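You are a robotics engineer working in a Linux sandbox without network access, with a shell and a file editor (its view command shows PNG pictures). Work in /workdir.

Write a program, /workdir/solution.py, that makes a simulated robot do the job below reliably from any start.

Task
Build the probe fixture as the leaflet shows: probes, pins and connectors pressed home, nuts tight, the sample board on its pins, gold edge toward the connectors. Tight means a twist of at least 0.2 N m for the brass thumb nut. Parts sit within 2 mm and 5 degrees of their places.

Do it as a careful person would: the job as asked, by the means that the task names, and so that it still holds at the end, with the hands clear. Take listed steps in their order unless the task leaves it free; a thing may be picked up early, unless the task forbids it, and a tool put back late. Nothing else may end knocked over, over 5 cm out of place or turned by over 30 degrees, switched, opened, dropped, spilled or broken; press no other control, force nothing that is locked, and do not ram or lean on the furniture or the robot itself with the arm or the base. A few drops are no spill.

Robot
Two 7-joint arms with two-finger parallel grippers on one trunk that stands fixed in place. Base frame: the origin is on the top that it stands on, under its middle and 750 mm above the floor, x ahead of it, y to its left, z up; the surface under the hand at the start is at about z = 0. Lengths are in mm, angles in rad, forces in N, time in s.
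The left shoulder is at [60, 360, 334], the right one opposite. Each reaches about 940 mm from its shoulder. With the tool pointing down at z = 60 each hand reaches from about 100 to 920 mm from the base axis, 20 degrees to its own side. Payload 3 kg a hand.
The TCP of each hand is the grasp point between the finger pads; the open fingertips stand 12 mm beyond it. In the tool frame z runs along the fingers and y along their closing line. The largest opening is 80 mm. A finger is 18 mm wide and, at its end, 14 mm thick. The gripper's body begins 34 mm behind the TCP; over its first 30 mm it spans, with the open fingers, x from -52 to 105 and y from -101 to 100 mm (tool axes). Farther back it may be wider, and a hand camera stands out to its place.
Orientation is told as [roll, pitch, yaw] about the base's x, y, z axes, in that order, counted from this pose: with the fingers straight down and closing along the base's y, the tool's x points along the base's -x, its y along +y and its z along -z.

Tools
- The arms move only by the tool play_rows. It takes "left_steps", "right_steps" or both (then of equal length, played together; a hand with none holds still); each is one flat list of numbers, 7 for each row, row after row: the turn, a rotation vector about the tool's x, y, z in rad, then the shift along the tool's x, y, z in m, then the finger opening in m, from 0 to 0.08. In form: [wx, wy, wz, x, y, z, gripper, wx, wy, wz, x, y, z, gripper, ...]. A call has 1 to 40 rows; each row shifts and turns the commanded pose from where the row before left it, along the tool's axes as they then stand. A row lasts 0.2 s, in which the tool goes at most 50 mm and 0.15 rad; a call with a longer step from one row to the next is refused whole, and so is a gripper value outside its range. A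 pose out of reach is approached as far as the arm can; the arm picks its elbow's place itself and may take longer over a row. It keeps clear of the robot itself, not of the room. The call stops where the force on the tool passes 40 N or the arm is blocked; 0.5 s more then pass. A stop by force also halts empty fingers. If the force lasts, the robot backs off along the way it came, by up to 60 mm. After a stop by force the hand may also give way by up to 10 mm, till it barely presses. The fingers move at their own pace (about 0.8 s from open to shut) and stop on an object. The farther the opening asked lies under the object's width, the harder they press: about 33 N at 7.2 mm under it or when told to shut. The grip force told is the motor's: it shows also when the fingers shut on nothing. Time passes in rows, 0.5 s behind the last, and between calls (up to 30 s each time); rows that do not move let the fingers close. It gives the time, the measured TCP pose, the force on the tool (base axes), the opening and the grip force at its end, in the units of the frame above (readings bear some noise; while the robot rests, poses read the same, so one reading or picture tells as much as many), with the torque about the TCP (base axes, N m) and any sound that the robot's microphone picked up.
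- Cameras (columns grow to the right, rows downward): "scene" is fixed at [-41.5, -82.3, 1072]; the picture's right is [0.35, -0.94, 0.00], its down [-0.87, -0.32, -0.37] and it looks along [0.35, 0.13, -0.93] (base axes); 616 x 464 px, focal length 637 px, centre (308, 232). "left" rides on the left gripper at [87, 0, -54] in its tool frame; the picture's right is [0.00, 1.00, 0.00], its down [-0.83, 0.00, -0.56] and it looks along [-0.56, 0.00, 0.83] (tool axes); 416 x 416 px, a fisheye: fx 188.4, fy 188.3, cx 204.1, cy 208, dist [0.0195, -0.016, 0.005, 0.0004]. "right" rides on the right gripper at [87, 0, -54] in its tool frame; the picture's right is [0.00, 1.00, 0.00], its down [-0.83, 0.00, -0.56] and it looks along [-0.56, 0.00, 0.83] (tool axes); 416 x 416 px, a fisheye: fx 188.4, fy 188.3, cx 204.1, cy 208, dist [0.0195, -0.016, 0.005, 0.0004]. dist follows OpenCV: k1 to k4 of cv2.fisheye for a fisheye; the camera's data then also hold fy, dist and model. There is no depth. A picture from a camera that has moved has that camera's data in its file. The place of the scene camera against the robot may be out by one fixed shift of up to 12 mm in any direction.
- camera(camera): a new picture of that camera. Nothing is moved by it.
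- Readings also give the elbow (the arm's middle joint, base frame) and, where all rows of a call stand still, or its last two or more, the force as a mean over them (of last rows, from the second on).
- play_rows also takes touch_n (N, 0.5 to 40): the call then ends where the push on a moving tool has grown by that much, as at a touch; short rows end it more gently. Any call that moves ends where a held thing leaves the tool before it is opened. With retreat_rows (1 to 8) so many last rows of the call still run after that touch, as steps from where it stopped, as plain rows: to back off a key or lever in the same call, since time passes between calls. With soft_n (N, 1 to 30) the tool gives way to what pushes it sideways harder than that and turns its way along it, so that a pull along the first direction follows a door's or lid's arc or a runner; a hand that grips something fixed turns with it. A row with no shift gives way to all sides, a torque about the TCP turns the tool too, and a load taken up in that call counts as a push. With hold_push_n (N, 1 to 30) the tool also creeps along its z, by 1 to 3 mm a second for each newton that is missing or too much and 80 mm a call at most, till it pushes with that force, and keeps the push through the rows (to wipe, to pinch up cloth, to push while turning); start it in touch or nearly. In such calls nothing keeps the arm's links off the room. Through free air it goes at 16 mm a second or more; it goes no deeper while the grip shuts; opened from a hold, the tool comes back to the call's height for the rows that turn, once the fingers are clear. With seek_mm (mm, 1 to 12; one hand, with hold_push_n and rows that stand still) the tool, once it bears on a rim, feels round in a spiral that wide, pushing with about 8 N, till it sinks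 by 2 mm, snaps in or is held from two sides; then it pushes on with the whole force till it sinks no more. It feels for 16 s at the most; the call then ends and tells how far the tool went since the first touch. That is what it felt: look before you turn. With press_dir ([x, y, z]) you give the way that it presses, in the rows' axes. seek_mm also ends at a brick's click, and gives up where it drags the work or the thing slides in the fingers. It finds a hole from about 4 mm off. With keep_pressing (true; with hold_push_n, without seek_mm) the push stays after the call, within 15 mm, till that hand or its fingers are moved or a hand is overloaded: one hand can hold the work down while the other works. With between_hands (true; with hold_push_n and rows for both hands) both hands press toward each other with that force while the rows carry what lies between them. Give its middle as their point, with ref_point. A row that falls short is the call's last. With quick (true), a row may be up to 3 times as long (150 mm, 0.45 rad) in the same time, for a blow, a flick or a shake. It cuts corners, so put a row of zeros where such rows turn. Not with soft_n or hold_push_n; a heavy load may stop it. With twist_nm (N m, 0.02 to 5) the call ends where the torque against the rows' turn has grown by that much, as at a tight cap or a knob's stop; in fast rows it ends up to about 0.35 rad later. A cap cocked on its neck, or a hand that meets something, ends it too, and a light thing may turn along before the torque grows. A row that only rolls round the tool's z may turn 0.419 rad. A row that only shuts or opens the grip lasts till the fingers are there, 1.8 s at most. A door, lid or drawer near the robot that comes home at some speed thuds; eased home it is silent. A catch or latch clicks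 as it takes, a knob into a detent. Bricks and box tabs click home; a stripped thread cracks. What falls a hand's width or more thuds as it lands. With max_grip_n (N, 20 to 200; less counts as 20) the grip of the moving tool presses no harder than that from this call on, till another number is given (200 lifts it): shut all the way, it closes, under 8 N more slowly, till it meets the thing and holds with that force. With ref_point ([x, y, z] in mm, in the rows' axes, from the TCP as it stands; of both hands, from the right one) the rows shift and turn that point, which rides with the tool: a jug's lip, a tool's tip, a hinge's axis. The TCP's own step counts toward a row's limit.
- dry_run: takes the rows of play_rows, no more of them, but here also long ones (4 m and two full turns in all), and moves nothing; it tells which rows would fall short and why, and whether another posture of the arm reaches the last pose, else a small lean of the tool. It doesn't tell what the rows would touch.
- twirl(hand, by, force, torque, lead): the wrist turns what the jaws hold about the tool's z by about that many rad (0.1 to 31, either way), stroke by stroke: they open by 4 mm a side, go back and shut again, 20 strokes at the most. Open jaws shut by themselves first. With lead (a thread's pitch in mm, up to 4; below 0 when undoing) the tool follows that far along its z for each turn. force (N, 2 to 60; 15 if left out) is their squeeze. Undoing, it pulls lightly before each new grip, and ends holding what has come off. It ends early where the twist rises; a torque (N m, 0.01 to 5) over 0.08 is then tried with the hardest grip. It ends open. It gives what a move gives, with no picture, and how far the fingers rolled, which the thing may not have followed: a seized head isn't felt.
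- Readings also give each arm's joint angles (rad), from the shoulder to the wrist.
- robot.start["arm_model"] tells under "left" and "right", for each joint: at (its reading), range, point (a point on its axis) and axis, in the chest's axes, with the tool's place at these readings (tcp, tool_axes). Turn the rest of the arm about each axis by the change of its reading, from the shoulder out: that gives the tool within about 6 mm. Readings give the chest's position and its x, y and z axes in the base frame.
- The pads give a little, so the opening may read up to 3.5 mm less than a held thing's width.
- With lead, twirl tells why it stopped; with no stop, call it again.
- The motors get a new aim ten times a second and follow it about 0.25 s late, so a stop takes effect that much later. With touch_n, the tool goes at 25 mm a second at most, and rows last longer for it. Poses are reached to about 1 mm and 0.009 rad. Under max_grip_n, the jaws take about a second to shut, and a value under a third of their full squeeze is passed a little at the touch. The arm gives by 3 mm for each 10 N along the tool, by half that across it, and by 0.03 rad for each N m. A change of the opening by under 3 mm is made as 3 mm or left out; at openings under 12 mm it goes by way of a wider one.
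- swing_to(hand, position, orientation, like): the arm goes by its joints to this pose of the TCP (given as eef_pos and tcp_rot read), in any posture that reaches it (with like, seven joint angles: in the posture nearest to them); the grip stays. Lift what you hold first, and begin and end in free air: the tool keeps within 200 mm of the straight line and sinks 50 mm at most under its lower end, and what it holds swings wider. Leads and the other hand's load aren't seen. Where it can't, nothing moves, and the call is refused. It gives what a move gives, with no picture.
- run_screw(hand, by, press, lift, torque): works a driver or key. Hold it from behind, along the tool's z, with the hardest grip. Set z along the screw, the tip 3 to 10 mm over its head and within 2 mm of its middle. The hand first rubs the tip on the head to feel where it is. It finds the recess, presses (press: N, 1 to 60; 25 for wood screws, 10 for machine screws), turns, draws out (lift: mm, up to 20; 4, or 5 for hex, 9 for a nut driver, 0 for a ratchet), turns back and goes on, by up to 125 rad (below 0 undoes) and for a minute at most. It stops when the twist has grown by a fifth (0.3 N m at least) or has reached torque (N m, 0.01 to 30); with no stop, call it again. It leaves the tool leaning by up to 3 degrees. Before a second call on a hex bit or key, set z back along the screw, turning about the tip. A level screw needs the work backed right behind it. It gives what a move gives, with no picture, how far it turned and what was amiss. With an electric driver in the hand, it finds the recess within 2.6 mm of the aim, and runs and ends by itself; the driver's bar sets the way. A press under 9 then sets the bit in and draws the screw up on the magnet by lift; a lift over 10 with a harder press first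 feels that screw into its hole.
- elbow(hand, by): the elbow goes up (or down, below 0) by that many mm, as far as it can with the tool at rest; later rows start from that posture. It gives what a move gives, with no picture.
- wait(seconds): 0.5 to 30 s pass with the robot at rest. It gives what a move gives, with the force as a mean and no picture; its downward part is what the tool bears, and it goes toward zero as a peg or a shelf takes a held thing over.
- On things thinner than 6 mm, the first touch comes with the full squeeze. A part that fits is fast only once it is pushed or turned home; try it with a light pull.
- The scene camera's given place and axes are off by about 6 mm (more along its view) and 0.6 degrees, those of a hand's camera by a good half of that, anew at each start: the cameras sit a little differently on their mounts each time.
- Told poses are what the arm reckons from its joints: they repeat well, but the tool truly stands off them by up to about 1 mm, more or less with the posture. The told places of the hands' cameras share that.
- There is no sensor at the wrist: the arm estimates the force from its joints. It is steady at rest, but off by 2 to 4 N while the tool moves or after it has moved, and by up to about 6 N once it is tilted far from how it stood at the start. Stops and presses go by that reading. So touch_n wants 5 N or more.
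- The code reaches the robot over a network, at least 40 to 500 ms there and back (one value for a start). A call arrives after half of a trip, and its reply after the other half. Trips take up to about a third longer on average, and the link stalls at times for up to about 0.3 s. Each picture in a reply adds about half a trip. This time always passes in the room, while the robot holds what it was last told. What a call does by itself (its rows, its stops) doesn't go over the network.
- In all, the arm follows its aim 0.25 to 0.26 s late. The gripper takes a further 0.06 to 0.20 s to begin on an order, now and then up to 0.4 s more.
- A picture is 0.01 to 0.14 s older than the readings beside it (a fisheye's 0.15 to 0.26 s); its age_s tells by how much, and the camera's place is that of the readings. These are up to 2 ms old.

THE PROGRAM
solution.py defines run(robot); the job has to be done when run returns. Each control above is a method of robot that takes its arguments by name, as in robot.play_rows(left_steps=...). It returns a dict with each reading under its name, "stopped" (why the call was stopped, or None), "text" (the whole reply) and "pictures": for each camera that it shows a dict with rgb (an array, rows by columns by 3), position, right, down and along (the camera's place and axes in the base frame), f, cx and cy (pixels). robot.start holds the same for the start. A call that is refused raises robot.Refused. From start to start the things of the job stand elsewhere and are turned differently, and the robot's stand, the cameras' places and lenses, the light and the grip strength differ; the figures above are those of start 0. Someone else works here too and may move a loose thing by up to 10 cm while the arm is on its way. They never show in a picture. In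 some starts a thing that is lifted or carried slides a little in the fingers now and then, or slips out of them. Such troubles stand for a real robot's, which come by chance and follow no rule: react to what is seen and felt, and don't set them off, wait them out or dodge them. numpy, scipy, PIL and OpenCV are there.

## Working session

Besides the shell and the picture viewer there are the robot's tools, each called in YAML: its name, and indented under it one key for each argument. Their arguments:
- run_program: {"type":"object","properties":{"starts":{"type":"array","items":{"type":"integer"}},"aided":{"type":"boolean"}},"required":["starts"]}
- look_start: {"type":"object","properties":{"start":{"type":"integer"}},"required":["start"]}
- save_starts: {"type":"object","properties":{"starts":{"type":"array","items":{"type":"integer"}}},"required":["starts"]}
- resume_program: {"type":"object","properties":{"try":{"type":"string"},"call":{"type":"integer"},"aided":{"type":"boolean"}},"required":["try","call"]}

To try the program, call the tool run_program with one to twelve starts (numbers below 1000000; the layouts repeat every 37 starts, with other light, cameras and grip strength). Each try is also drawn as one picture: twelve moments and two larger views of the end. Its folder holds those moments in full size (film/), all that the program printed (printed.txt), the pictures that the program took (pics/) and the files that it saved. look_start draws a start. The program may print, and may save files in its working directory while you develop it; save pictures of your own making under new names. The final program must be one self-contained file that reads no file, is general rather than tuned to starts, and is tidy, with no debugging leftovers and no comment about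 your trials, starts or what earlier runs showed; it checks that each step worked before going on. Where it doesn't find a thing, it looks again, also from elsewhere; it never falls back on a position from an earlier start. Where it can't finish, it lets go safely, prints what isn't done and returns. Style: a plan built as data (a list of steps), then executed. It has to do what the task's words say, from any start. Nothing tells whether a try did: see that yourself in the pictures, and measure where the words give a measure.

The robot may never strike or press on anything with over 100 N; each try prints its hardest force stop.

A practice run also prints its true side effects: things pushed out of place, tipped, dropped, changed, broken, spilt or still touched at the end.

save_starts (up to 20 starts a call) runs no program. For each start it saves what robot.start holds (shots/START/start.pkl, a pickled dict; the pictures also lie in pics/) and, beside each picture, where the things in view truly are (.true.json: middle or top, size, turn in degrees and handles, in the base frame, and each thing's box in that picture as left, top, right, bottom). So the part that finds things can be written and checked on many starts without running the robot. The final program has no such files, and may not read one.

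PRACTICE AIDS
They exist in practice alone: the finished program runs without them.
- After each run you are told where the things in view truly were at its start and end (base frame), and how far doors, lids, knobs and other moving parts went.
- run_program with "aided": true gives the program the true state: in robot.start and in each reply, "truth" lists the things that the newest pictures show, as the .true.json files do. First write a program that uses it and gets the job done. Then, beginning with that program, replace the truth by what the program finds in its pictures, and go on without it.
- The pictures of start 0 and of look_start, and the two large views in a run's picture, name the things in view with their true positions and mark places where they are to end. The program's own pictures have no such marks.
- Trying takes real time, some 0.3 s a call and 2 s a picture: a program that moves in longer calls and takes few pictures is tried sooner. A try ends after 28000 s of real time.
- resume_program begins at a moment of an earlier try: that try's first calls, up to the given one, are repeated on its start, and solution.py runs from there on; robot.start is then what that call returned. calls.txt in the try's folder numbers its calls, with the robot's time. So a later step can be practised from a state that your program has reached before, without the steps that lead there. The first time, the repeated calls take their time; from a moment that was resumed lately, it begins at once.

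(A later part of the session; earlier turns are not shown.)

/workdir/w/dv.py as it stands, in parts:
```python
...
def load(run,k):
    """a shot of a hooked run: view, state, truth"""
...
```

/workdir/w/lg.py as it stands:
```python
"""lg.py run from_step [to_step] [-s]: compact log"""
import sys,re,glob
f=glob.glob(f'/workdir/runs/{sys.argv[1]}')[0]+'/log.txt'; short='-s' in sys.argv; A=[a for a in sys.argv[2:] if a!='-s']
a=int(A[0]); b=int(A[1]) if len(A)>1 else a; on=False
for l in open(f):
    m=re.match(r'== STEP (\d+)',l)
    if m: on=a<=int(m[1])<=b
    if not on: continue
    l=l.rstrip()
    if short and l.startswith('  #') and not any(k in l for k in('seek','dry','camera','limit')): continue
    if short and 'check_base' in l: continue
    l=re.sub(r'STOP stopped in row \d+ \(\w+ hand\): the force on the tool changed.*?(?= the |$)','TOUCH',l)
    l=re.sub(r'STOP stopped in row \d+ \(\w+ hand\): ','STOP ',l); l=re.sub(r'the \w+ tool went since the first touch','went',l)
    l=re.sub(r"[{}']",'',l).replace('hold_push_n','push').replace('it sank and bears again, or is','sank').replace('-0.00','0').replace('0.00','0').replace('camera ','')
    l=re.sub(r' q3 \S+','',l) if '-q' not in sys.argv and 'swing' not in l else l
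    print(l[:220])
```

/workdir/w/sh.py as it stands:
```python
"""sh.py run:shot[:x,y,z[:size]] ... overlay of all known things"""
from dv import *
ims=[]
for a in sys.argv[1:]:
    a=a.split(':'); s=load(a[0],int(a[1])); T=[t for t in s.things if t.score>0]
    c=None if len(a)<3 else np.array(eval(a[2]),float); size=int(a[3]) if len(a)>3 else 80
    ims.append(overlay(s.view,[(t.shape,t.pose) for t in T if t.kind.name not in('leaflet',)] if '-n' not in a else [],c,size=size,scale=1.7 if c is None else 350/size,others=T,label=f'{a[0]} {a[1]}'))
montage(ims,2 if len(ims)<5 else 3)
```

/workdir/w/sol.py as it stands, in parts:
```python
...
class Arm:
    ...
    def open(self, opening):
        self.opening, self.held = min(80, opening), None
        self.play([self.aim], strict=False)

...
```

```bash
cd /workdir/w && python3 lg.py 026_start8 15 15 | cut -c1-210 | head -50
```

```text
== STEP 15 the plate at (0, 20) after call 333 at 563s
WAY 11.2 plate (408.2,569.9,26.6) t16.5 y-2.8 | l c10.6 g0.0 w10 t16 z22 play13 | l c0.6 g0.0 w10 t0 z82 play7
  #335 569s l 24r  (411.3,631.9,90.9) (-0.29,0,-0.05) F (-1,-0,3) Mz0.21 o23.8 g0 q7 -1.09 STOP the force on the tool passed
MISHAP the left arm was stopped on its way
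WAY 12.0 plate (408.2,569.9,26.6) t16.5 y-2.8 | l c11.5 g0.0 w10 t16 z22 play13 | l c0.6 g0.0 w10 t0 z82 play7
  #337 572s l 10r  (411.5,631.1,91.1) (-0.29,0,-0.05) F (-2,-0,5) Mz0.24 o23.4 g0 q7 -1.09 STOP the force on the tool passed
MISHAP the left arm was stopped on its way
  #339 575s l 12r  (260.2,741.2,339.3) (0,0,0) F (-2,-1,-0) Mz0.16 o23.8 g0 q7 -0.96
WAY 13.5 plate (408.2,569.9,26.6) t16.5 y-2.8 | l c12.6 g0.0 w10 t16 z22 play13 | l c0.9 g0.0 w10 t0 z82 play7
  #341 579s l 14r  (411.4,631.4,91.2) (-0.28,0.01,-0.05) F (-1,-1,3) Mz0.07 o23.4 g0 q7 -1.09 STOP the force on the tool passed
MISHAP the left arm was stopped on its way
WAY 13.6 plate (408.2,569.9,26.6) t16.5 y-2.8 | l c10.8 g0.8 w10 t22 z50 play13 | l c1.9 g0.8 w10 t15 z84 play7
  #343 582s l 11r  (421.1,544.7,100.2) (-0.29,0.26,-0.12) F (-1,-1,0) Mz0.12 o23.8 g0 q7 -0.72
  #344 582s left shot 72
   grasp: plate 0.72 (408.7,570.0,26.4) t16.9 y177.0 TRUE (409,570,25) t17 y-3
  #345 584s l 4r touch_n: 6 (416.1,539.4,80.0) (-0.31,0.26,-0.13) F (-0,-2,1) Mz0.09 o23.8 g0 q7 -0.75
  #346 586s l 5r touch_n: 6 (412.2,536.4,68.6) (-0.31,0.26,-0.13) F (1,1,2) Mz-0.08 o23.8 g0 q7 -0.76 TOUCH
  #347 587s l 4r touch_n: 6 (412.4,536.4,68.2) (-0.30,0.26,-0.12) F (-0,-0,2) Mz0.22 o23.8 g0 q7 -0.76 TOUCH
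  #348 588s l 1r  (412.4,536.4,68.3) (-0.30,0.26,-0.13) F (-1,-0,2) Mz0.23 o23.8 g0 q7 -0.76
  #349 589s l 4r  (420.9,545.3,100.2) (-0.30,0.25,-0.13) F (-0,-1,-1) Mz0.17 o23.8 g0 q7 -0.74
MISHAP the fingers didnt get hold of the plate
DO hunt
  #351 593s l 17r  (403.1,559.3,150.0) (0,0,1.04) F (-1,-2,1) Mz0.11 o80.0 g0 q7 0.53
  #352 593s left shot 73
  #354 599s l 24r  (408.2,579.6,149.8) (0,0,-1.57) F (-0,-1,0) Mz0.27 o80.0 g0 q7 -2.11
  #355 599s left shot 74
NOTE plate 0.71 (408.8,569.6,25.4) t16.7 y-2.9 TRUE (409,570,25) t17 y-3
WAY 13.5 plate (408.8,569.6,25.4) t16.7 y-2.9 | l c12.9 g0.0 w10 t17 z21 play13 | l c0.6 g0.0 w10 t0 z82 play7
  #357 605s l 21r  (412.3,631.4,91.1) (-0.29,0,-0.06) F (0,-0,3) Mz0.15 o23.0 g0 q7 -1.15 STOP the force on the tool passed
MISHAP the left arm was stopped on its way
  #359 608s l 12r  (260.5,740.9,340.1) (0,0,0) F (-0,-1,0) Mz0.16 o23.0 g0 q7 -0.88
WAY 15.0 plate (408.8,569.6,25.4) t16.7 y-2.9 | l c14.1 g0.0 w10 t17 z21 play13 | l c0.9 g0.0 w10 t0 z82 play7
  #361 612s l 14r  (411.4,631.2,91.4) (-0.29,0,-0.05) F (-1,-2,3) Mz0.02 o22.8 g0 q7 -1.15 STOP the force on the tool passed
MISHAP the left arm was stopped on its way
WAY 15.2 plate (408.8,569.6,25.4) t16.7 y-2.9 | l c14.6 g0.0 w10 t17 z21 play13 | l c0.6 g0.0 w10 t0 z82 play7
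  #363 615s l 10r  (412.0,630.5,91.1) (-0.29,0,-0.05) F (-1,-1,2) Mz0.08 o23.0 g0 q7 -1.15 STOP the force on the tool passed
MISHAP the left arm was stopped on its way
WAY 16.0 plate (408.8,569.6,25.4) t16.7 y-2.9 | l c15.5 g0.0 w10 t17 z21 play13 | l c0.6 g0.0 w10 t0 z82 play7
  #365 618s l 10r  (412.2,631.1,91.3) (-0.29,0,-0.05) F (1,-0,2) Mz-0.01 o23.0 g0 q7 -1.15 STOP the force on the tool passed
MISHAP the left arm was stopped on its way
  #367 621s l 12r  (260.0,740.3,340.3) (0,0,0) F (-0,-1,1) Mz0.14 o23.0 g0 q7 -0.88
WAY 17.1 plate (408.8,569.6,25.4) t16.7 y-2.9 | l c13.6 g1.6 w10 t34 z24 play13 | l c1.9 g1.6 w10 t30 z85 play7
  #369 626s l 15r  (439.9,627.4,86.8) (-0.34,0.51,-0.21) F (-0,-2,-1) Mz0.31 o19.4 g0 q7 -0.75 STOP the force on the tool passed
MISHAP the left arm was stopped on its way
WAY 16.7 plate (408.8,569.6,25.4) t16.7 y-2.9 | l c13.3 g1.6 w10 t34 z24 play13 | l c1.9 g1.6 w10 t30 z85 play7
  #371 630s l 18r  (384.2,631.7,72.7) (-0.33,-0.47,0.12) F (0,-2,14) Mz0.34 o22.4 g0 q7 -1.97
  #372 630s left shot 75
   grasp: plate 0.22 (408.4,569.8,25.8) t17.1 y-2.7 TRUE (409,570,25) t17 y-3
MISHAP the plate isnt where it was
DO hunt
```

```bash
cd /workdir/w && python3 -c "
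from PIL import Image
import glob
f=sorted(glob.glob('/workdir/runs/026_start8/film/*')); print(f)
Image.open(f[-1]).save('m.png'); print(Image.open(f[-1]).size)"
```

```text
['/workdir/runs/026_start8/film/00_0s.png', '/workdir/runs/026_start8/film/01_26s.png', '/workdir/runs/026_start8/film/02_53s.png', '/workdir/runs/026_start8/film/03_104s.png', '/workdir/runs/026_start8/film/04_136s.png', '/workdir/runs/026_start8/film/05_168s.png', '/workdir/runs/026_start8/film/06_211s.png', '/workdir/runs/026_start8/film/07_262s.png', '/workdir/runs/026_start8/film/08_328s.png', '/workdir/runs/026_start8/film/09_432s.png', '/workdir/runs/026_start8/film/10_563s.png', '/workdir/runs/026_start8/film/11_677s.png']
(640, 400)
```

```bash
cd /workdir/w && python3 sh.py 026_start8:73 026_start8:74 026_start8:72 026_start8:75; python3 - <<'E'
import pickle,numpy as np
S=pickle.load(open('/workdir/runs/026_start8/states/15.pkl','rb')); b=S['bulky']
for z in np.unique(b[:,2]):
    p=b[(b[:,2]==z)&(b[:,1]>300)]
    if len(p): print(z,len(p),p.min(0),p.max(0))
p=b[(b[:,1]>300)&(b[:,2]>100)]
for x in np.unique(p[:,0])[::2]: q=p[p[:,0]==x]; print(round(x),round(q[:,1].min()),round(q[:,1].max()),len(q),end=' | ')
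for k in (3,8,9,10,11,12,73,74):
  for t in pickle.load(open(f'/workdir/runs/026_start8/shots/{k}.pkl','rb'))['truth']:
    if t['centre'][1]>400: print(k,t)
E
```

```text
45.0 744 [267.98507463 612.5         45.        ] [616.04477612 796.0106383   45.        ]
80.0 744 [267.98507463 612.5         80.        ] [616.04477612 796.0106383   80.        ]
115.0 744 [267.98507463 612.5        115.        ] [616.04477612 796.0106383  115.        ]
268 644 684 6 | 284 644 684 6 | 300 636 700 9 | 315 628 772 16 | 331 628 796 19 | 347 628 796 18 | 363 724 796 10 | 379 620 796 20 | 395 612 796 22 | 410 612 796 23 | 426 612 796 23 | 442 620 796 19 | 458 620 796 20 | 474 620 796 20 | 489 620 796 17 | 505 636 796 18 | 521 644 796 16 | 537 644 796 19 | 553 652 780 17 | 569 652 796 19 | 584 660 796 18 | 600 684 796 13 | 616 772 796 4 | 3 {'name': 'guide plate', 'centre': [409.0, 570.0, 25.0], 'size': [204.0, 104.0, 19.0], 'yaw': -3.0, 'tilt': 17, 'foot_top_z': [0.0, 49.0]}
3 {'name': 'green sample board', 'centre': [332.0, 408.0, 28.0], 'size': [136.0, 56.0, 18.0], 'yaw': -2.0, 'tilt': 0, 'foot_top_z': [19.0, 37.0]}
8 {'name': 'guide plate', 'centre': [409.0, 570.0, 25.0], 'size': [204.0, 104.0, 19.0], 'yaw': -3.0, 'tilt': 17, 'foot_top_z': [0.0, 49.0]}
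8 {'name': 'green sample board', 'centre': [332.0, 408.0, 28.0], 'size': [136.0, 56.0, 18.0], 'yaw': -2.0, 'tilt': 0, 'foot_top_z': [19.0, 37.0]}
9 {'name': 'guide plate', 'centre': [409.0, 570.0, 25.0], 'size': [204.0, 104.0, 19.0], 'yaw': -3.0, 'tilt': 17, 'foot_top_z': [0.0, 49.0]}
9 {'name': 'green sample board', 'centre': [332.0, 408.0, 28.0], 'size': [136.0, 56.0, 18.0], 'yaw': -2.0, 'tilt': 0, 'foot_top_z': [19.0, 37.0]}
10 {'name': 'guide plate', 'centre': [409.0, 570.0, 25.0], 'size': [204.0, 104.0, 19.0], 'yaw': -3.0, 'tilt': 17, 'foot_top_z': [0.0, 49.0]}
10 {'name': 'green sample board', 'centre': [332.0, 408.0, 28.0], 'size': [136.0, 56.0, 18.0], 'yaw': -2.0, 'tilt': 0, 'foot_top_z': [19.0, 37.0]}
11 {'name': 'guide plate', 'centre': [409.0, 570.0, 25.0], 'size': [204.0, 104.0, 19.0], 'yaw': -3.0, 'tilt': 17, 'foot_top_z': [0.0, 49.0]}
11 {'name': 'green sample board', 'centre': [332.0, 408.0, 28.0], 'size': [136.0, 56.0, 18.0], 'yaw': -2.0, 'tilt': 0, 'foot_top_z': [19.0, 37.0]}
12 {'name': 'guide plate', 'centre': [409.0, 570.0, 25.0], 'size': [204.0, 104.0, 19.0], 'yaw': -3.0, 'tilt': 17, 'foot_top_z': [0.0, 49.0]}
12 {'name': 'green sample board', 'centre': [332.0, 408.0, 28.0], 'size': [136.0, 56.0, 18.0], 'yaw': -2.0, 'tilt': 0, 'foot_top_z': [19.0, 37.0]}
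73 {'name': 'guide plate', 'centre': [409.0, 570.0, 25.0], 'size': [204.0, 104.0, 19.0], 'yaw': -3.0, 'tilt': 17, 'foot_top_z': [0.0, 49.0]}
73 {'name': 'green sample board', 'centre': [332.0, 408.0, 28.0], 'size': [136.0, 56.0, 18.0], 'yaw': -2.0, 'tilt': 0, 'foot_top_z': [19.0, 37.0]}
74 {'name': 'guide plate', 'centre': [409.0, 570.0, 25.0], 'size': [204.0, 104.0, 19.0], 'yaw': -3.0, 'tilt': 17, 'foot_top_z': [0.0, 49.0]}
74 {'name': 'green sample board', 'centre': [332.0, 408.0, 28.0], 'size': [136.0, 56.0, 18.0], 'yaw': -2.0, 'tilt': 0, 'foot_top_z': [19.0, 37.0]}
```

View /workdir/w/m.png

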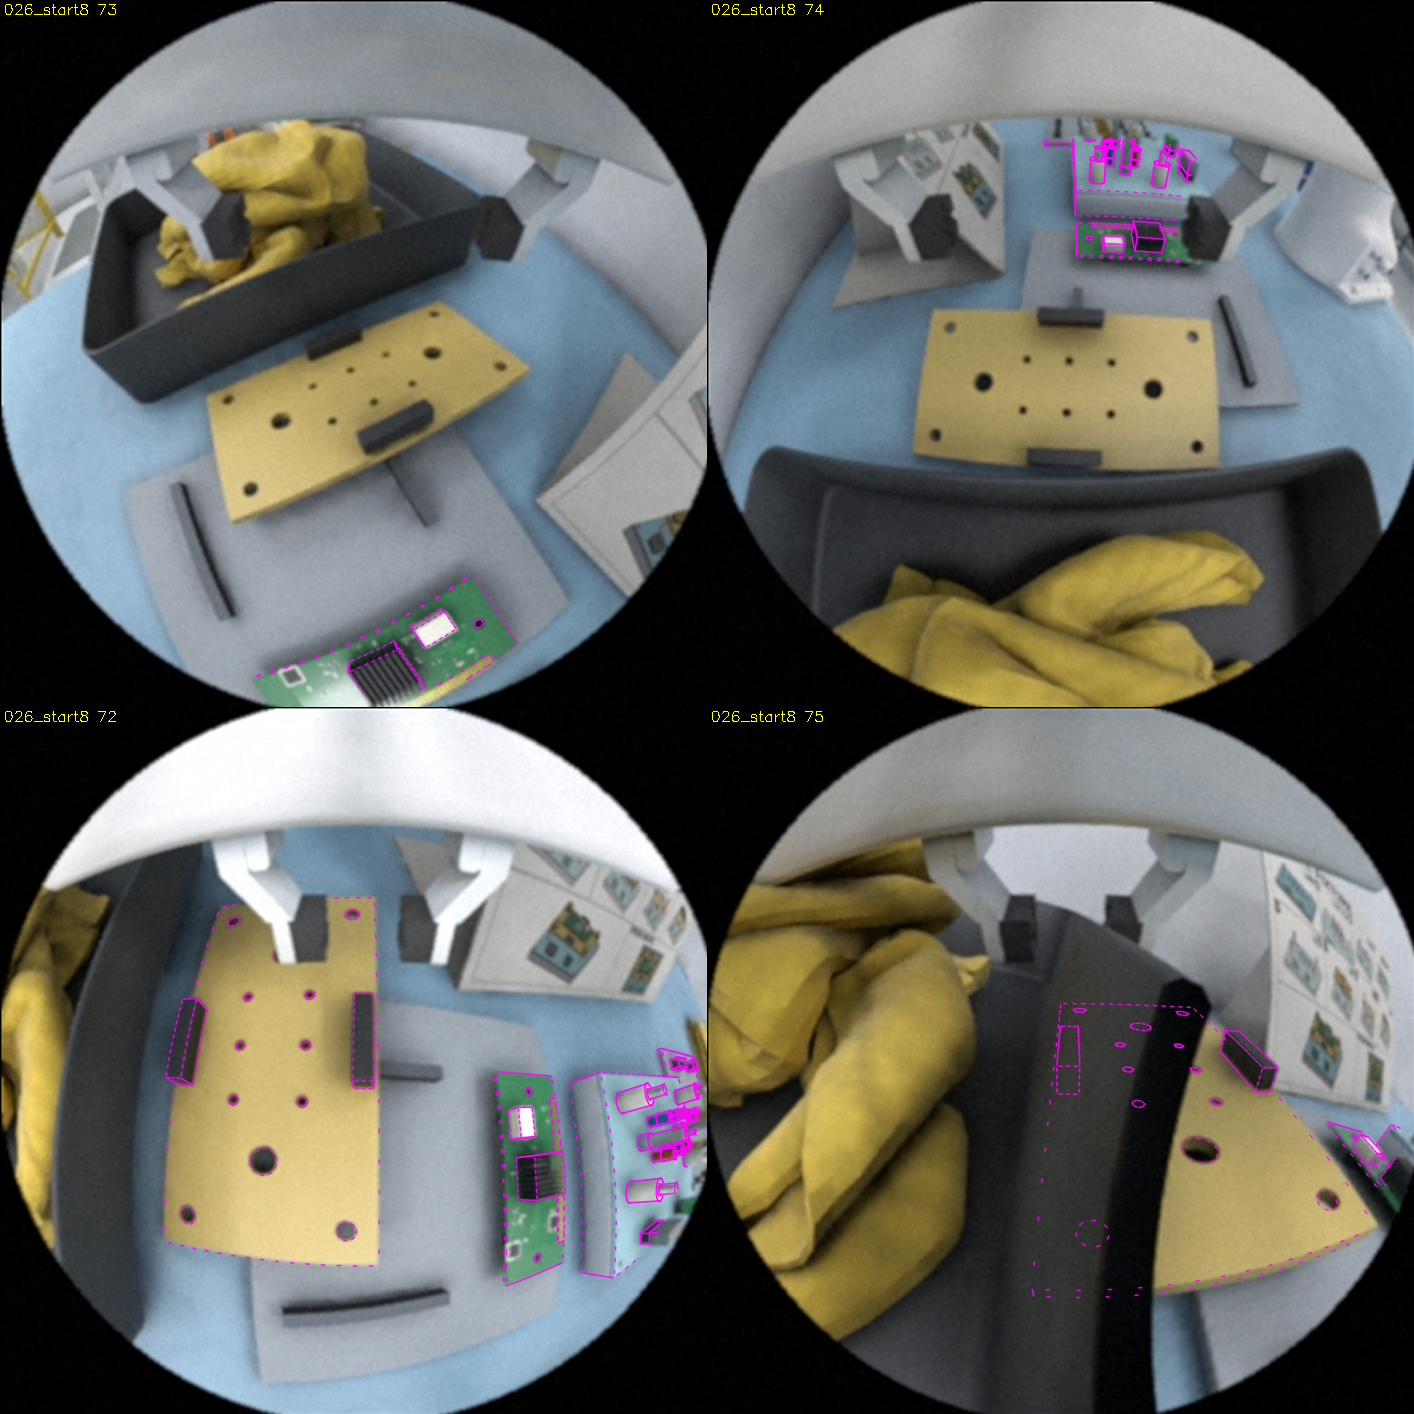

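```bash
cd /workdir/w && python3 lg.py 026_start12 15 15 | cut -c1-190 | grep -v -E "check_base|dry" | head -64
```

```text
== STEP 15 the plate at (0, 20) after call 369 at 849s
WAY 7.5 plate (230.5,422.6,27.0) t4.8 y-12.5 | l c2.7 g2.4 w10 t50 z39 play13 | l c2.5 g2.4 w10 t45 z85 play7
  #371 858s r 30r  (260.4,-740.2,340.7) (0,0,0) F (-1,-1,-0) Mz0.08 o23.2 g0 q7 -0.87
  #372 859s l 1r  (260.5,739.4,342.2) (0,0,0) F (1,-1,-2) Mz0.04 o23.0 g0 q7 -0.28
  #373 864s l swing_to hand: left, position: [260.3880748226983, 739.7119251773017, 341.4582618794439], orientation: [0.0, 0.0, 0.0], like: [-1.085097310000232, 1.234, 0.0, 2.335, -1.005, 1.
  #375 870s l 18r  (262.4,368.7,73.9) (0,0.87,-0.22) F (0,-0,-3) Mz0.40 o23.0 g0 q7 0.12
  #376 870s left shot 80
   grasp: plate 0.78 (231.3,422.6,26.9) t5.1 y167.6 TRUE (231,423,26) t5 y167
  #377 872s l 4r touch_n: 6 (247.2,372.6,60.3) (0,0.87,-0.22) F (1,0,-4) Mz0.28 o23.0 g0 q7 0.15
  #378 875s l 5r touch_n: 6 (222.5,377.8,39.8) (0,0.87,-0.22) F (-0,1,-3) Mz0.38 o23.0 g0 q7 0.21
  #379 876s l 1r  (222.7,377.9,39.9) (-0.01,0.87,-0.23) F (-1,1,-5) Mz0.37 o9.8 g26 q7 0.20
  #380 878s l 5r  (222.8,379.7,68.3) (0,0.86,-0.23) F (3,6,-10) Mz-0.32 o10.1 g26 q7 0.09
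  #381 880s l 2r  (222.6,379.1,150.3) (-0.01,0.88,-0.22) F (0,-0,-4) Mz0.27 o0.0 g20 q7 -0.26 STOP the held thing left the tool;
MISHAP the plate slipped out of the fingers
DO hunt
  #382 881s l 1r  (222.4,378.5,160.0) (-0.01,0.87,-0.22) F (-0,-2,-3) Mz0.07 o79.8 g0 q7 -0.28
  #383 884s l swing_to hand: left, position: [222.6, 379.1, 160.0], orientation: [08999999999999994, 0.875, -0.22200000000000003], like: [-0.11632364730471678, -0.325, 0.0, 2.885, 0.051, 1.3
  #385 888s l 15r  (259.8,439.8,145.7) (0,0.35,0.52) F (-1,-0,-2) Mz0.07 o79.8 g0 q7 0.48
  #386 888s left shot 81
  #387 890s l 1r  (259.9,440.7,160.1) (0,0.35,0.52) F (0,-1,-3) Mz-0.02 o79.8 g0 q7 0.49
  #388 892s l swing_to hand: left, position: [260.1815780666604, 440.48629991585824, 160.0], orientation: [0.0, 0.3500000000000001, 0.5235987755982988], like: [-0.38185644066804114, -0.686, 
  #390 894s l 6r  (253.4,436.2,201.9) (0,0.35,0.52) F (0,-0,-3) Mz0.05 o79.8 g0 q7 0.43
  #391 894s left shot 82
NOTE plate 0.79 (243.7,423.7,28.0) t0.0 y-17.0 TRUE (244,424,27) t0 y163
WAY 6.4 plate (243.7,423.7,28.0) t0.0 y-17.0 | l c1.9 g2.4 w10 t45 z40 play13 | l c2.2 g2.4 w10 t45 z85 play7
  #393 902s l 19r  (268.0,369.2,79.2) (0,0.79,-0.30) F (-0,0,-2) Mz0.43 o23.2 g0 q7 -0.12
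  #394 902s left shot 83
   grasp: plate 0.83 (244.5,423.2,28.0) t0.1 y163.0 TRUE (244,424,27) t0 y163
  #395 905s l 4r touch_n: 6 (253.6,373.6,63.6) (0,0.79,-0.29) F (-0,0,-1) Mz0.34 o23.2 g0 q7 -0.13
  #396 908s l 5r touch_n: 6 (231.2,380.3,40.3) (0,0.79,-0.29) F (1,-1,-2) Mz0.33 o23.2 g0 q7 -0.16
  #397 909s l 1r  (231.4,380.2,40.3) (0,0.79,-0.30) F (1,-1,-2) Mz0.37 o9.8 g26 q7 -0.16
  #398 911s l 4r  (231.0,380.8,69.4) (0,0.78,-0.30) F (1,2,-9) Mz0.26 o9.8 g27 q7 -0.10
  #400 913s l 20r  (231.5,379.4,161.0) (0,0.78,-0.30) F (0,1,-3) Mz0.33 o0.0 g20 q7 0.01 STOP the held thing left the tool;
MISHAP the plate slipped out of the fingers
  #402 917s l 15r  (260.3,740.3,340.0) (0,0,0) F (1,0,-2) Mz0.07 o0.0 g19 q7 -0.52
DO hunt
  #403 920s l 1r  (260.4,740.2,339.8) (0,0,0) F (1,0,-2) Mz0.06 o79.5 g0 q7 -0.52
  #404 922s l swing_to hand: left, position: [260.0, 740.1, 340.1], orientation: [0.0, 0.0, 0.0], like: [-1.0863183977578734, -0.801, -0.0, 2.382, -0.696, 1.314, -1.086318397757874] (259.8,7
  #406 926s l 14r  (278.5,422.1,146.5) (0,0.35,0) F (1,-1,-2) Mz0.18 o79.5 g0 q7 -0.18
  #407 926s left shot 84
  #409 930s l 6r  (270.8,422.0,201.9) (0,0.35,0) F (2,-1,-2) Mz0.11 o79.5 g0 q7 -0.21
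  #410 930s left shot 85
NOTE plate 0.77 (269.0,421.5,29.0) t1.8 y-37.9 TRUE (269,421,28) t2 y142
WAY 6.9 plate (269.0,421.5,29.0) t1.8 y-37.9 | l c2.3 g2.4 w10 t44 z42 play13 | l c2.2 g2.4 w10 t45 z85 play7
  #412 936s l 17r  (272.3,363.7,81.3) (-0.04,0.77,-0.69) F (-0,1,-4) Mz0.44 o23.2 g0 q7 -0.14
  #413 936s left shot 86
   grasp: plate 0.79 (269.4,421.3,29.1) t1.9 y142.1 TRUE (269,421,28) t2 y142
  #414 950s l 4r touch_n: 6 (260.0,372.7,65.8) (-0.05,0.78,-0.69) F (0,2,-2) Mz0.42 o23.2 g0 q7 -0.11
  #415 954s l 5r touch_n: 6 (241.7,386.2,42.5) (-0.05,0.78,-0.69) F (-0,-2,-2) Mz0.24 o23.2 g0 q7 -0.05
  #416 964s l 1r  (241.8,386.2,42.4) (-0.05,0.78,-0.69) F (-0,-2,-2) Mz0.22 o9.8 g26 q7 -0.05
  #417 969s l 5r  (242.1,386.6,72.6) (-0.05,0.78,-0.69) F (-0,1,-5) Mz0.33 o9.8 g26 q7 -0.14
  #419 981s l 16r  (425.3,117.9,159.7) (0,0.79,-1.42) F (0,1,-5) Mz0.25 o9.8 g26 q7 -0.28
  #420 981s left shot 87
HOLD (469.8,124.8,148.0) t0.5 y98.9 TRUE (469,125,146) t0 y99 tcp in part (-0.1,45.1,20.6) lean (-0.0,-45.6) best 0.65
  #421 989s l 4r  (297.2,96.4,159.6) (0,0.79,-1.42) F (-0,-0,-5) Mz0.17 o9.8 g26 q7 -0.15
  #422 990s l 3r  (296.9,96.6,123.2) (0,0.79,-1.42) F (0,0,-4) Mz0.42 o9.8 g26 q7 -0.08
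  #423 990s left shot 88
HOLD (341.2,103.4,111.5) t0.1 y98.5 TRUE (341,104,110) t0 y99 tcp in part (-0.2,44.8,20.7) lean (0.0,-45.4) best 0.67
  #424 1007s l 3r  (296.9,96.0,117.7) (0,0.79,-1.42) F (-1,-1,-4) Mz0.28 o9.8 g26 q7 -0.07
  #425 1011s l 10r touch_n: 6 (297.5,96.4,86.0) (0,0.79,-1.42) F (0,-1,-4) Mz0.29 o9.8 g26 q7 -0.02 TOUCH
  #426 1012s l 1r  (297.5,96.5,85.9) (0,0.79,-1.42) F (-0,-1,-2) Mz0.29 o17.9 g0 q7 -0.02
  #427 1014s l 4r  (297.0,96.4,135.7) (0,0.79,-1.42) F (1,1,-4) Mz0.26 o17.9 g0 q7 -0.10
  #428 1014s left shot 89
   as_seen: plate 0.70 (341.9,103.2,73.9) t0.1 y98.7 TRUE (342,104,73) t0 y99
```

```bash
cd /workdir/w && python3 lg.py 026_start3 15 15 | cut -c1-190 | grep -v -E "check_base|dry" | head -30
```

```text
== STEP 15 the plate at (0, 20) after call 412 at 1112s
WAY 7.1 plate (227.7,431.6,28.5) t0.0 y-1.0 | l c2.1 g2.4 w10 t45 z40 play13 | l c2.6 g2.4 w10 t45 z85 play7
  #414 1121s r 30r  (260.2,-740.0,341.3) (0,0,0) F (0,1,-0) Mz-0.02 o23.0 g0 q7 -0.89
  #416 1126s l 18r  (265.2,385.9,79.8) (0,0.79,-0.02) F (-1,2,2) Mz0.11 o23.0 g0 q7 0.03
  #417 1126s left shot 85
   grasp: plate 0.80 (228.1,432.2,28.5) t0.3 y179.1 TRUE (227,432,27) t0 y-1
  #418 1130s l 4r touch_n: 6 (250.2,386.8,64.2) (0,0.79,-0.02) F (0,2,3) Mz0.42 o23.0 g0 q7 0.06
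  #419 1132s l 5r touch_n: 6 (227.0,387.2,41.7) (0,0.79,-0.02) F (1,0,3) Mz0 o23.0 g0 q7 0.10
  #420 1134s l 1r  (227.0,387.3,41.8) (0,0.79,-0.01) F (1,1,4) Mz0.08 o9.9 g38 q7 0.10
  #421 1136s l 5r  (226.7,388.2,70.3) (0,0.78,-0.02) F (0,4,-3) Mz-0.33 o9.9 g38 q7 0.01
  #423 1138s l 12r  (227.1,386.9,160.1) (0,0.78,-0.02) F (0,-1,3) Mz-0.14 o0.0 g29 q7 -0.20 STOP the held thing left the tool;
MISHAP the plate slipped out of the fingers
DO hunt
  #425 1144s l 13r  (257.6,448.6,145.4) (0,0.35,0.52) F (-1,1,2) Mz0.17 o79.8 g0 q7 -0.24
  #426 1144s left shot 86
  #427 1147s l 1r  (257.8,448.7,159.8) (0,0.35,0.52) F (-1,2,1) Mz0.02 o79.8 g0 q7 -0.24
  #428 1148s l swing_to hand: left, position: [257.9643175632432, 449.0011389835257, 160.0], orientation: [0.0, 0.3500000000000001, 0.5235987755982988], like: [-0.4226950292722501, -0.606, 0
  #430 1151s l 6r  (251.1,445.4,202.1) (0,0.35,0.52) F (-0,2,1) Mz-0.05 o79.8 g0 q7 -0.16
  #431 1151s left shot 87
NOTE plate 0.66 (231.2,435.8,28.6) t0.0 y-1.8 TRUE (231,436,27) t0 y-2
WAY 6.5 plate (231.2,435.8,28.6) t0.0 y-1.8 | l c1.8 g2.4 w10 t45 z41 play13 | l c2.3 g2.4 w10 t45 z85 play7
  #433 1159s l 16r  (268.7,389.9,80.1) (0,0.78,-0.03) F (-1,1,1) Mz0.27 o23.2 g0 q7 0.05
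  #434 1159s left shot 88
   grasp: plate 0.80 (232.2,436.1,28.6) t0.2 y178.2 TRUE (231,436,27) t0 y-2
  #435 1162s l 4r touch_n: 6 (254.1,390.8,64.2) (-0.01,0.79,-0.03) F (-1,2,2) Mz0.24 o23.2 g0 q7 0.08
  #436 1165s l 5r touch_n: 6 (230.6,390.4,40.9) (-0.01,0.79,-0.03) F (-0,1,2) Mz0.13 o23.2 g0 q7 0.14
  #437 1166s l 1r  (230.8,390.5,40.9) (-0.01,0.79,-0.03) F (-1,1,3) Mz0.07 o9.9 g38 q7 0.14
  #438 1168s l 4r  (230.1,391.6,69.4) (-0.01,0.77,-0.04) F (-2,3,-8) Mz-0.01 o9.9 g38 q7 0.02
  #439 1170s l 2r  (227.3,392.2,81.2) (-0.01,0.76,-0.04) F (-1,3,-0) Mz0.20 o9.7 g38 q7 -0.04 STOP the force on the tool passed i
  #440 1173s l swing_to hand: left, position: [340.0, 100.0, 300.0], orientation: [09999999999999993, 0.7589999999999999, -0.03999999999999999], like: [0.7485561638727156, 09, 0.0, 2.92, -0.
```

```bash
cd /workdir/w && python3 sh.py 026_start3:85 026_start3:86 026_start12:80 026_start12:83; python3 lg.py 026_start3 15 15 | cut -c1-250 | grep -v -E "check_base|dry" | sed -n 29,36p; grep -E "^4(2[1-4]|3[89]|40) " ../runs/026_start3/calls.txt | cut -c1-200
```

```text
  #439 1170s l 2r  (227.3,392.2,81.2) (-0.01,0.76,-0.04) F (-1,3,-0) Mz0.20 o9.7 g38 q7 -0.04 STOP the force on the tool passed i
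  #440 1173s l swing_to hand: left, position: [340.0, 100.0, 300.0], orientation: [09999999999999993, 0.7589999999999999, -0.03999999999999999], like: [0.7485561638727156, 09, 0.0, 2.92, -0.119, 0.974, 0.7125445225412621
  #442 1177s l 10r  (333.7,165.9,159.9) (0,0.79,-0.40) F (-0,1,-0) Mz0.14 o9.5 g38 q7 0.09
  #443 1177s left shot 89
HOLD (353.0,206.3,139.0) t14.9 y157.9 TRUE (352,207,137) t15 y-23 tcp in part (-2.7,45.4,28.2) lean (-1.5,-60.1) best 0.72
  #444 1180s l 4r  (286.7,43.7,167.2) (0.07,1.05,-0.34) F (-0,2,1) Mz0.25 o9.5 g38 q7 0.29
  #445 1182s l 3r  (286.4,44.0,130.9) (0.07,1.05,-0.34) F (-2,2,1) Mz0.17 o9.5 g38 q7 0.27
  #446 1182s left shot 90
421 1136.1 s play_rows
422 1136.8 s dry_run
423 1138.4 s play_rows
424 1139.5 s dry_run
438 1168.2 s play_rows
439 1169.7 s play_rows
440 1173.2 s swing_to
```

View /workdir/w/m.png

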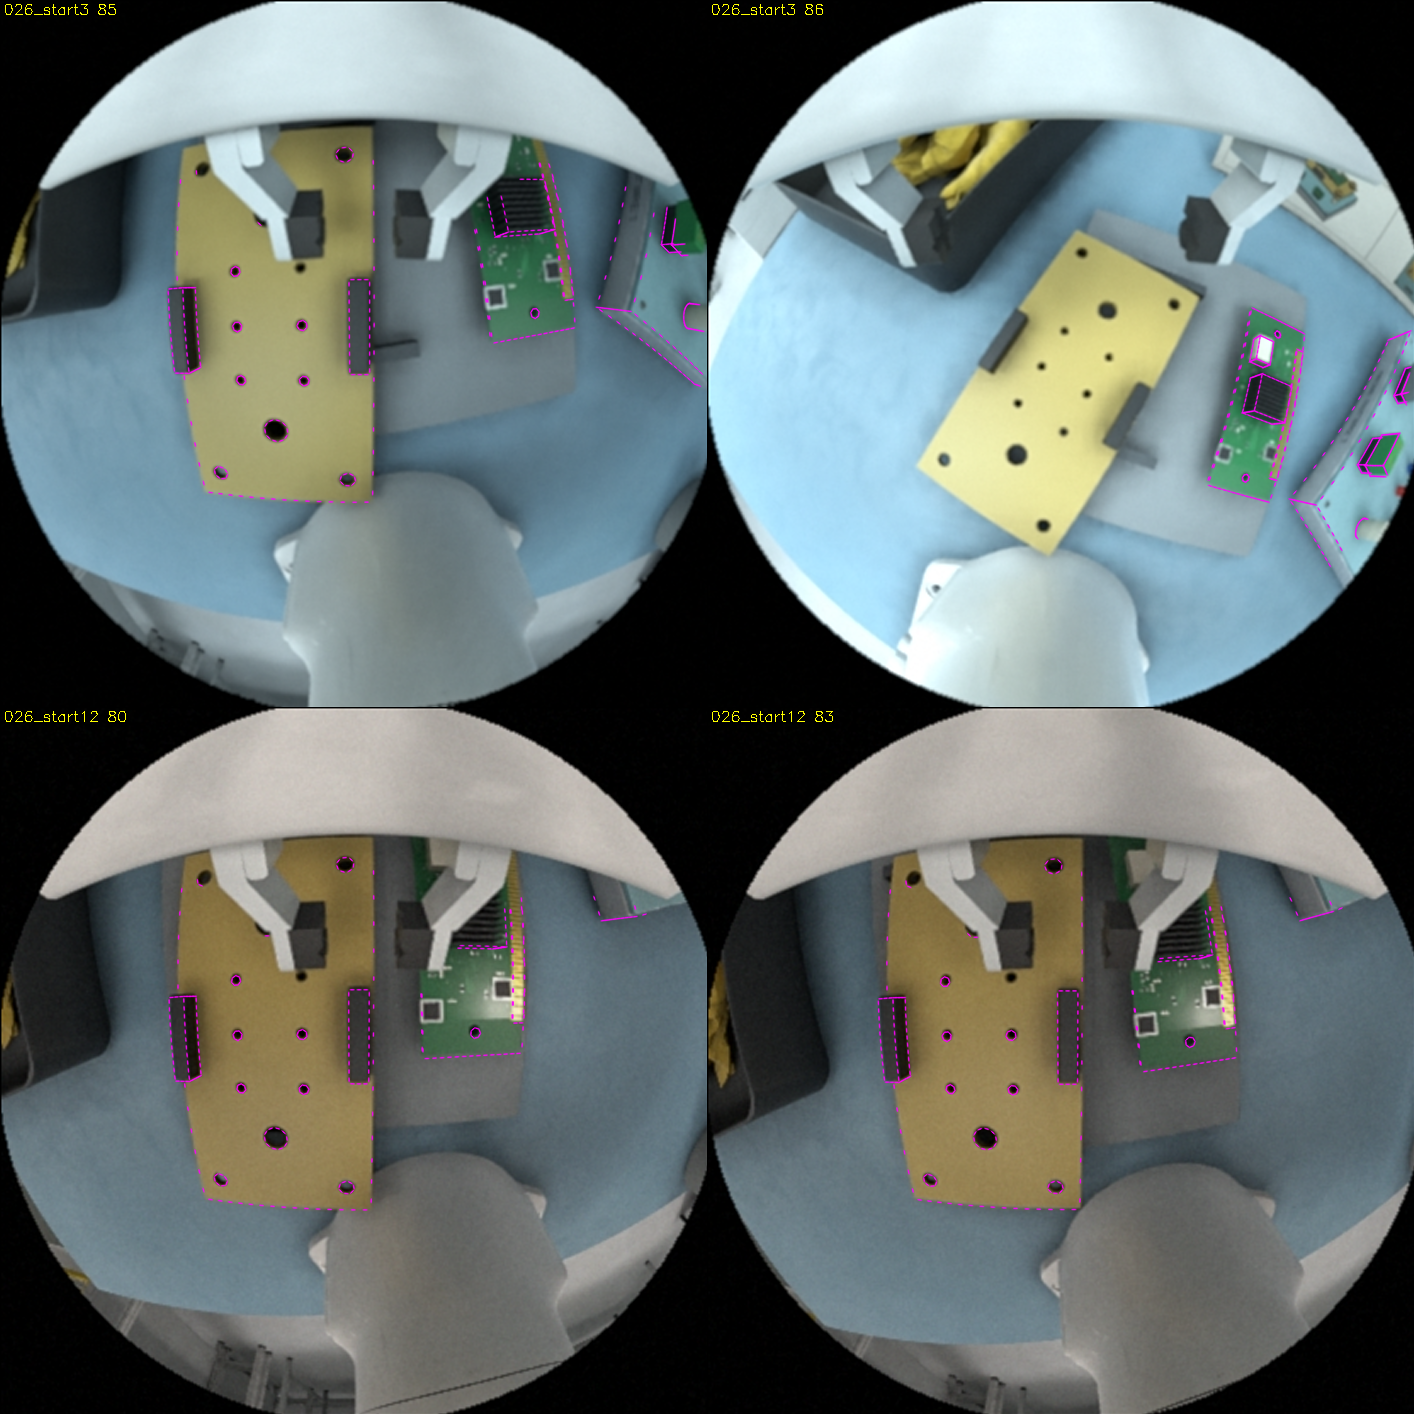

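```bash
cd /workdir/w && python3 lg.py 026_start10 19 19 -s | cut -c1-190 | grep -v -E "shot|dry" | head -24; python3 lg.py 026_start10 16 18 -s | grep -E "STEP|WAY|MISH" | cut -c1-190; python3 lg.py 026_start10 19 19 | grep check_base | head -2; python3 lg.py 026_start10 18 18 | grep check_base | tail -1
```

```text
== STEP 19 the nut at (-86, 58) after call 674 at 1561s
WAY 15.4 nut (334.9,-109.6,15.3) t0.0 y-1.2 | r c0.4 g0.0 w25 t0 z23 play13 | RELAY
   grasp: nut 0.70 (334.1,-110.4,15.4) t0.2 y89.0
DO set_down
MISHAP the nut was laid where it can be gripped better
DO hunt
NOTE nut 0.73 (142.4,-13.0,8.8) t0.0 y-2.0
WAY 15.0 nut (142.4,-13.0,8.8) t0.0 y-2.0 | r c0.0 g0.0 w25 t0 z17 play13 | RELAY
   grasp: nut 0.70 (142.9,-13.4,8.9) t0.2 y133.1
DO set_down
MISHAP the nut was laid where it can be gripped better
DO hunt
NOTE nut 0.74 (141.9,-11.3,8.5) t0.0 y-157.8
WAY 15.0 nut (141.9,-11.3,8.5) t0.0 y-157.8 | r c0.0 g0.0 w25 t0 z16 play13 | RELAY
   grasp: nut 0.73 (141.4,-11.3,8.7) t0.2 y127.0
DO set_down
MISHAP the nut was laid where it can be gripped better
DO hunt
NOTE nut 0.79 (142.4,-11.9,8.5) t0.0 y-114.8
WAY 15.0 nut (142.4,-11.9,8.5) t0.0 y-114.8 | r c0.0 g0.0 w25 t0 z16 play13 | RELAY
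   grasp: nut 0.74 (142.6,-12.2,8.6) t0.2 y-54.6
DO set_down
MISHAP the nut was laid where it can be gripped better
DO hunt
== STEP 16 the nut at (-86, -18) after call 469 at 1100s
WAY 1.6 nut (334.9,-9.5,15.6) t0.0 y-4.7 | r c0.5 g0.0 w25 t0 z23 play13 | r c1.1 g0.0 w25 t0 z85 play7
== STEP 17 the nut at (86, 58) after call 538 at 1259s
WAY 1.9 nut (334.9,-59.4,15.5) t0.0 y-2.0 | r c0.0 g0.9 w25 t0 z27 play13 | r c1.0 g0.9 w25 t0 z88 play7
== STEP 18 the nut at (86, -18) after call 607 at 1413s
WAY 1.1 nut (444.7,42.9,15.4) t0.0 y78.1 | r c0.3 g0.0 w25 t0 z23 play13 | r c0.8 g0.0 w25 t0 z85 play7
   check_base: base 0.36 (280.9,215.3,41.4) t0.0 y18.6 TRUE (282,215,40) t0 y19
```

```bash
cd /workdir/w && python3 lg.py 026_start26 17 17 -q | cut -c1-200 | grep -v -E "check_base" | awk 'NR<=75' | grep -v -E " 1r  | 11r  " 
```

```text
== STEP 17 the nut at (86, 58) after call 474 at 1330s
WAY 3.8 nut (335.5,-459.8,15.5) t0.0 y-0.8 | r c2.5 g0.9 w25 t0 z27 play13 | r c0.4 g0.9 w25 t0 z89 play7
  #476 1343s l 34r  (258.4,740.3,339.8) (0,0,0) F (0,-1,-1) Mz-0.18 o31.7 g0 q7 -0.86 q3 -0.60
  #478 1347s r swing_to hand: right, position: [259.8434322479362, -739.7408051471107, 340.7183897057786], orientation: [0.0, 0.0, 0.0], like: [-1.0864576761341058, -0.576, -0.0, 2.416, -0.464, 1.166,
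  #480 1352s r 16r  (335.6,-460.4,81.9) (0,0,1.03) F (1,-0,2) Mz0.06 o37.8 g0 q7 -1.12 q3 -0.87
  #481 1352s right shot 81
   grasp: nut 0.73 (335.4,-460.1,15.5) t0.1 y59.0
  #482 1354s r 4r touch_n: 6 (336.0,-460.3,72.4) (0,0,1.03) F (1,-1,2) Mz0 o37.8 g0 q7 -1.21 q3 -1.29  right hand out of reach, approached as far as the arm can: row 2 (row 2: joint 4 at its end (1 is
MISHAP the right arm fell short
WAY 3.4 nut (335.4,-460.1,15.5) t0.1 y59.0 | r c2.3 g0.9 w25 t0 z27 play13 | r c0.1 g0.9 w25 t0 z89 play7
  #483 1361s cpu5 r 2r  (335.9,-460.6,160.2) (0,0,1.03) F (2,-1,-0) Mz-0.15 o37.8 g0 q7 -0.87 q3 -0.91
  #484 1363s r swing_to hand: right, position: [336.0, -460.3, 160.0], orientation: [020000000000000018, 020000000000000018, 1.033], like: [-0.34836351750464734, -0.609, -0.0, 3.0, -0.77, 0.705, -1.38
  #485 1363s dry right hand would fall short: row 9 (row 9: joint 4 at its end (1 is at the shoulder); short by 45.0 mm and 0.0 rad; another posture of the arm reaches the last pose)
MISHAP the right arm doesnt reach the place in that posture
  #487 1368s r 13r  (259.9,-740.0,340.4) (0,0,0) F (1,-1,0) Mz0.03 o37.8 g0 q7 -0.81 q3 -0.70
WAY 4.0 nut (335.4,-460.1,15.5) t0.1 y119.0 | r c2.7 g0.9 w25 t0 z27 play13 | r c0.4 g0.9 w25 t0 z89 play7
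  #489 1378s r swing_to hand: right, position: [260.1, -740.1, 340.0], orientation: [0.0, 0.0, 0.0], like: [-1.0863183977578734, -0.483, -0.0, 2.421, -0.337, 1.124, -1.086318397757874] (259.7,-740.4,3
  #491 1384s r 23r  (335.5,-459.7,82.1) (-0.01,0,2.08) F (1,-2,1) Mz0.08 o37.8 g0 q7 -2.18 q3 -0.88
  #492 1384s right shot 82
   grasp: nut 0.17 (335.7,-459.8,15.7) t0.3 y118.6
MISHAP the nut isnt where it was
DO hunt
  #493 1387s r 2r  (335.6,-460.5,161.2) (0,0,2.08) F (1,-1,0) Mz0.06 o80.0 g0 q7 -2.03 q3 -0.72
  #494 1388s r swing_to hand: right, position: [335.4414456602134, -460.3508275181728, 160.43018957361312], orientation: [02194551674717715, 013935861181242348, 2.076611299611126], like: [-0.349177247
  #496 1394s r 21r  (370.7,-439.2,101.2) (-0.01,0.35,0.52) F (2,-1,1) Mz0.07 o80.0 g0 q7 -0.38 q3 -0.14
  #497 1394s right shot 83
  #499 1400s r 15r  (345.4,-460.2,110.3) (0,0,0) F (1,-2,2) Mz0.07 o80.0 g0 q7 -0.22 q3 -0.27
  #500 1400s right shot 84
NOTE nut 0.77 (335.6,-460.2,14.4) t0.0 y-2.3
WAY 3.4 nut (335.6,-460.2,14.4) t0.0 y-2.3 | r c2.4 g0.9 w25 t0 z26 play13 | r c0.1 g0.9 w25 t0 z89 play7
  #501 1400s cpu8 dry right hand would fall short: row 9 (row 9: joint 4 at its end (1 is at the shoulder); short by 45.0 mm and 0.0 rad; another posture of the arm reaches the last pose)
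MISHAP the right arm doesnt reach the place in that posture
WAY 4.5 nut (335.6,-460.2,14.4) t0.0 y-62.3 | r c3.5 g0.9 w25 t0 z26 play13 | r c0.1 g0.9 w25 t0 z89 play7
  #503 1420s r 10r  (335.8,-460.4,80.9) (0,0,-0.04) F (1,-2,1) Mz0.04 o38.4 g0 q7 -0.07 q3 -0.87
  #504 1420s right shot 85
   grasp: nut 0.69 (335.8,-460.0,14.5) t0.1 y-2.7
  #505 1422s r 4r touch_n: 6 (335.7,-460.1,72.0) (0,0,-0.04) F (1,-2,2) Mz0 o38.4 g0 q7 -0.15 q3 -1.24  right hand out of reach, approached as far as the arm can: row 2 (row 2: joint 4 at its end (1 i
MISHAP the right arm fell short
  #507 1427s r 14r  (258.2,-739.7,339.6) (0,0,-0.01) F (2,-1,1) Mz0.03 o38.4 g0 q7 -0.52 q3 -1.04
WAY 6.9 nut (335.8,-460.0,14.5) t0.1 y-2.7 | r c5.6 g0.9 w25 t0 z26 play13 | r c0.4 g0.9 w25 t0 z89 play7
  #509 1447s r swing_to hand: right, position: [258.96673857447576, -739.8614186472581, 339.76141864725804], orientation: [0.0, 0.0, 0.0], like: [-1.0883985636088354, -0.805, -0.0, 2.388, -0.693, 1.31
  #511 1452s r 16r  (336.5,-460.5,80.9) (0,0,0.47) F (0,-2,1) Mz0.22 o38.4 g0 q7 -0.58 q3 -0.88
  #512 1452s right shot 86
   grasp: nut 0.73 (335.8,-460.0,14.6) t0.2 y27.5
  #513 1454s r 4r touch_n: 6 (335.8,-460.2,72.3) (0,0,0.48) F (1,-2,2) Mz0.07 o38.4 g0 q7 -0.68 q3 -1.25  right hand out of reach, approached as far as the arm can: row 2 (row 2: joint 4 at its end (1
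MISHAP the right arm fell short
WAY 6.5 nut (335.8,-460.0,14.6) t0.2 y27.5 | r c5.5 g0.9 w25 t0 z26 play13 | r c0.1 g0.9 w25 t0 z89 play7
  #514 1469s cpu12 r 2r  (336.5,-459.8,158.6) (0,0,0.48) F (2,-2,1) Mz0.01 o38.4 g0 q7 -0.31 q3 -0.92
  #515 1472s r swing_to hand: right, position: [336.15336870185075, -459.99807502751383, 159.29326259629846], orientation: [0.0, 019999999999997797, 0.48], like: [-0.3472185103446415, -0.602, -0.0, 3.
  #516 1472s dry right hand would fall short: row 9 (row 9: joint 4 at its end (1 is at the shoulder); short by 45.0 mm and 0.0 rad; another posture of the arm reaches the last pose)
MISHAP the right arm doesnt reach the place in that posture
WAY 6.8 nut (335.1,-409.8,15.5) t0.0 y4.2 | r c6.0 g0.0 w25 t0 z23 play13 | r c0.7 g0.0 w25 t0 z85 play7
  #517 1472s cpu13 dry right hand would fall short: row 7, 8, 9 (row 7: the arm would meet the robots body; short by 10.0 mm and 0.0 rad; another posture of the arm reaches the last pose)
MISHAP the right arm doesnt reach the place in that posture
  #519 1490s r 13r  (260.3,-740.0,339.9) (0,0,0) F (1,-2,-0) Mz0 o38.4 g0 q7 -0.75 q3 -0.80
WAY 7.9 nut (335.1,-409.8,15.5) t0.0 y-100.8 | r c6.9 g0.0 w25 t0 z23 play13 | r c1.0 g0.0 w25 t0 z85 play7
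  #521 1507s r swing_to hand: right, position: [260.1, -740.1, 340.0], orientation: [0.0, 0.0, 0.0], like: [-1.0863183977578734, -0.529, -0.0, 2.416, -0.407, 1.147, -1.086318397757874] (260.2,-740.1,3
  #523 1513s r 17r  (335.5,-409.8,78.5) (0,0,-0.71) F (1,-3,1) Mz0.08 o38.4 g0 q7 -0.06 q3 1.43
  #524 1513s right shot 87
   grasp: nut 0.72 (335.1,-410.1,15.6) t0.1 y-41.6
  #525 1516s r 4r touch_n: 6 (335.6,-410.0,56.4) (0,0,-0.72) F (0,-2,1) Mz0.20 o38.4 g0 q7 -0.12 q3 2.44
  #526 1518s r 5r touch_n: 6 (335.2,-410.5,23.9) (0,0,-0.72) F (1,-2,2) Mz0.14 o38.4 g0 q7 -0.62 q3 2.62
  #528 1522s r 4r  (334.5,-410.3,53.6) (0,0,-0.72) F (1,-2,-0) Mz-0.05 o25.3 g30 q7 -0.25 q3 2.36
  #529 1524s r 3r  (335.2,-410.0,160.7) (0,0,-0.72) F (1,-3,-1) Mz-0.04 o25.3 g30 q7 -0.06 q3 1.00
  #530 1526s r swing_to hand: right, position: [335.09279165980956, -410.1143804771383, 160.0], orientation: [0016386401358797764, 01388097964184043, -0.7257889438586176], like: [-0.17990873330278845,
  #532 1533s r 28r  (325.6,-70.7,160.0) (0,0,2.37) F (2,-3,0) Mz0.08 o25.3 g30 q7 -1.87 q3 1.14
  #533 1533s right shot 88
HOLD (325.9,-70.9,151.7) t0.2 y135.7 tcp in part (0.4,-0.0,16.0) lean (0.0,-0.0) best 0.68
  #534 1536s r 4r  (326.0,-70.7,103.9) (0,0,2.37) F (0,-2,0) Mz0.09 o25.3 g30 q7 -1.31 q3 1.09
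  #535 1536s right shot 89
```

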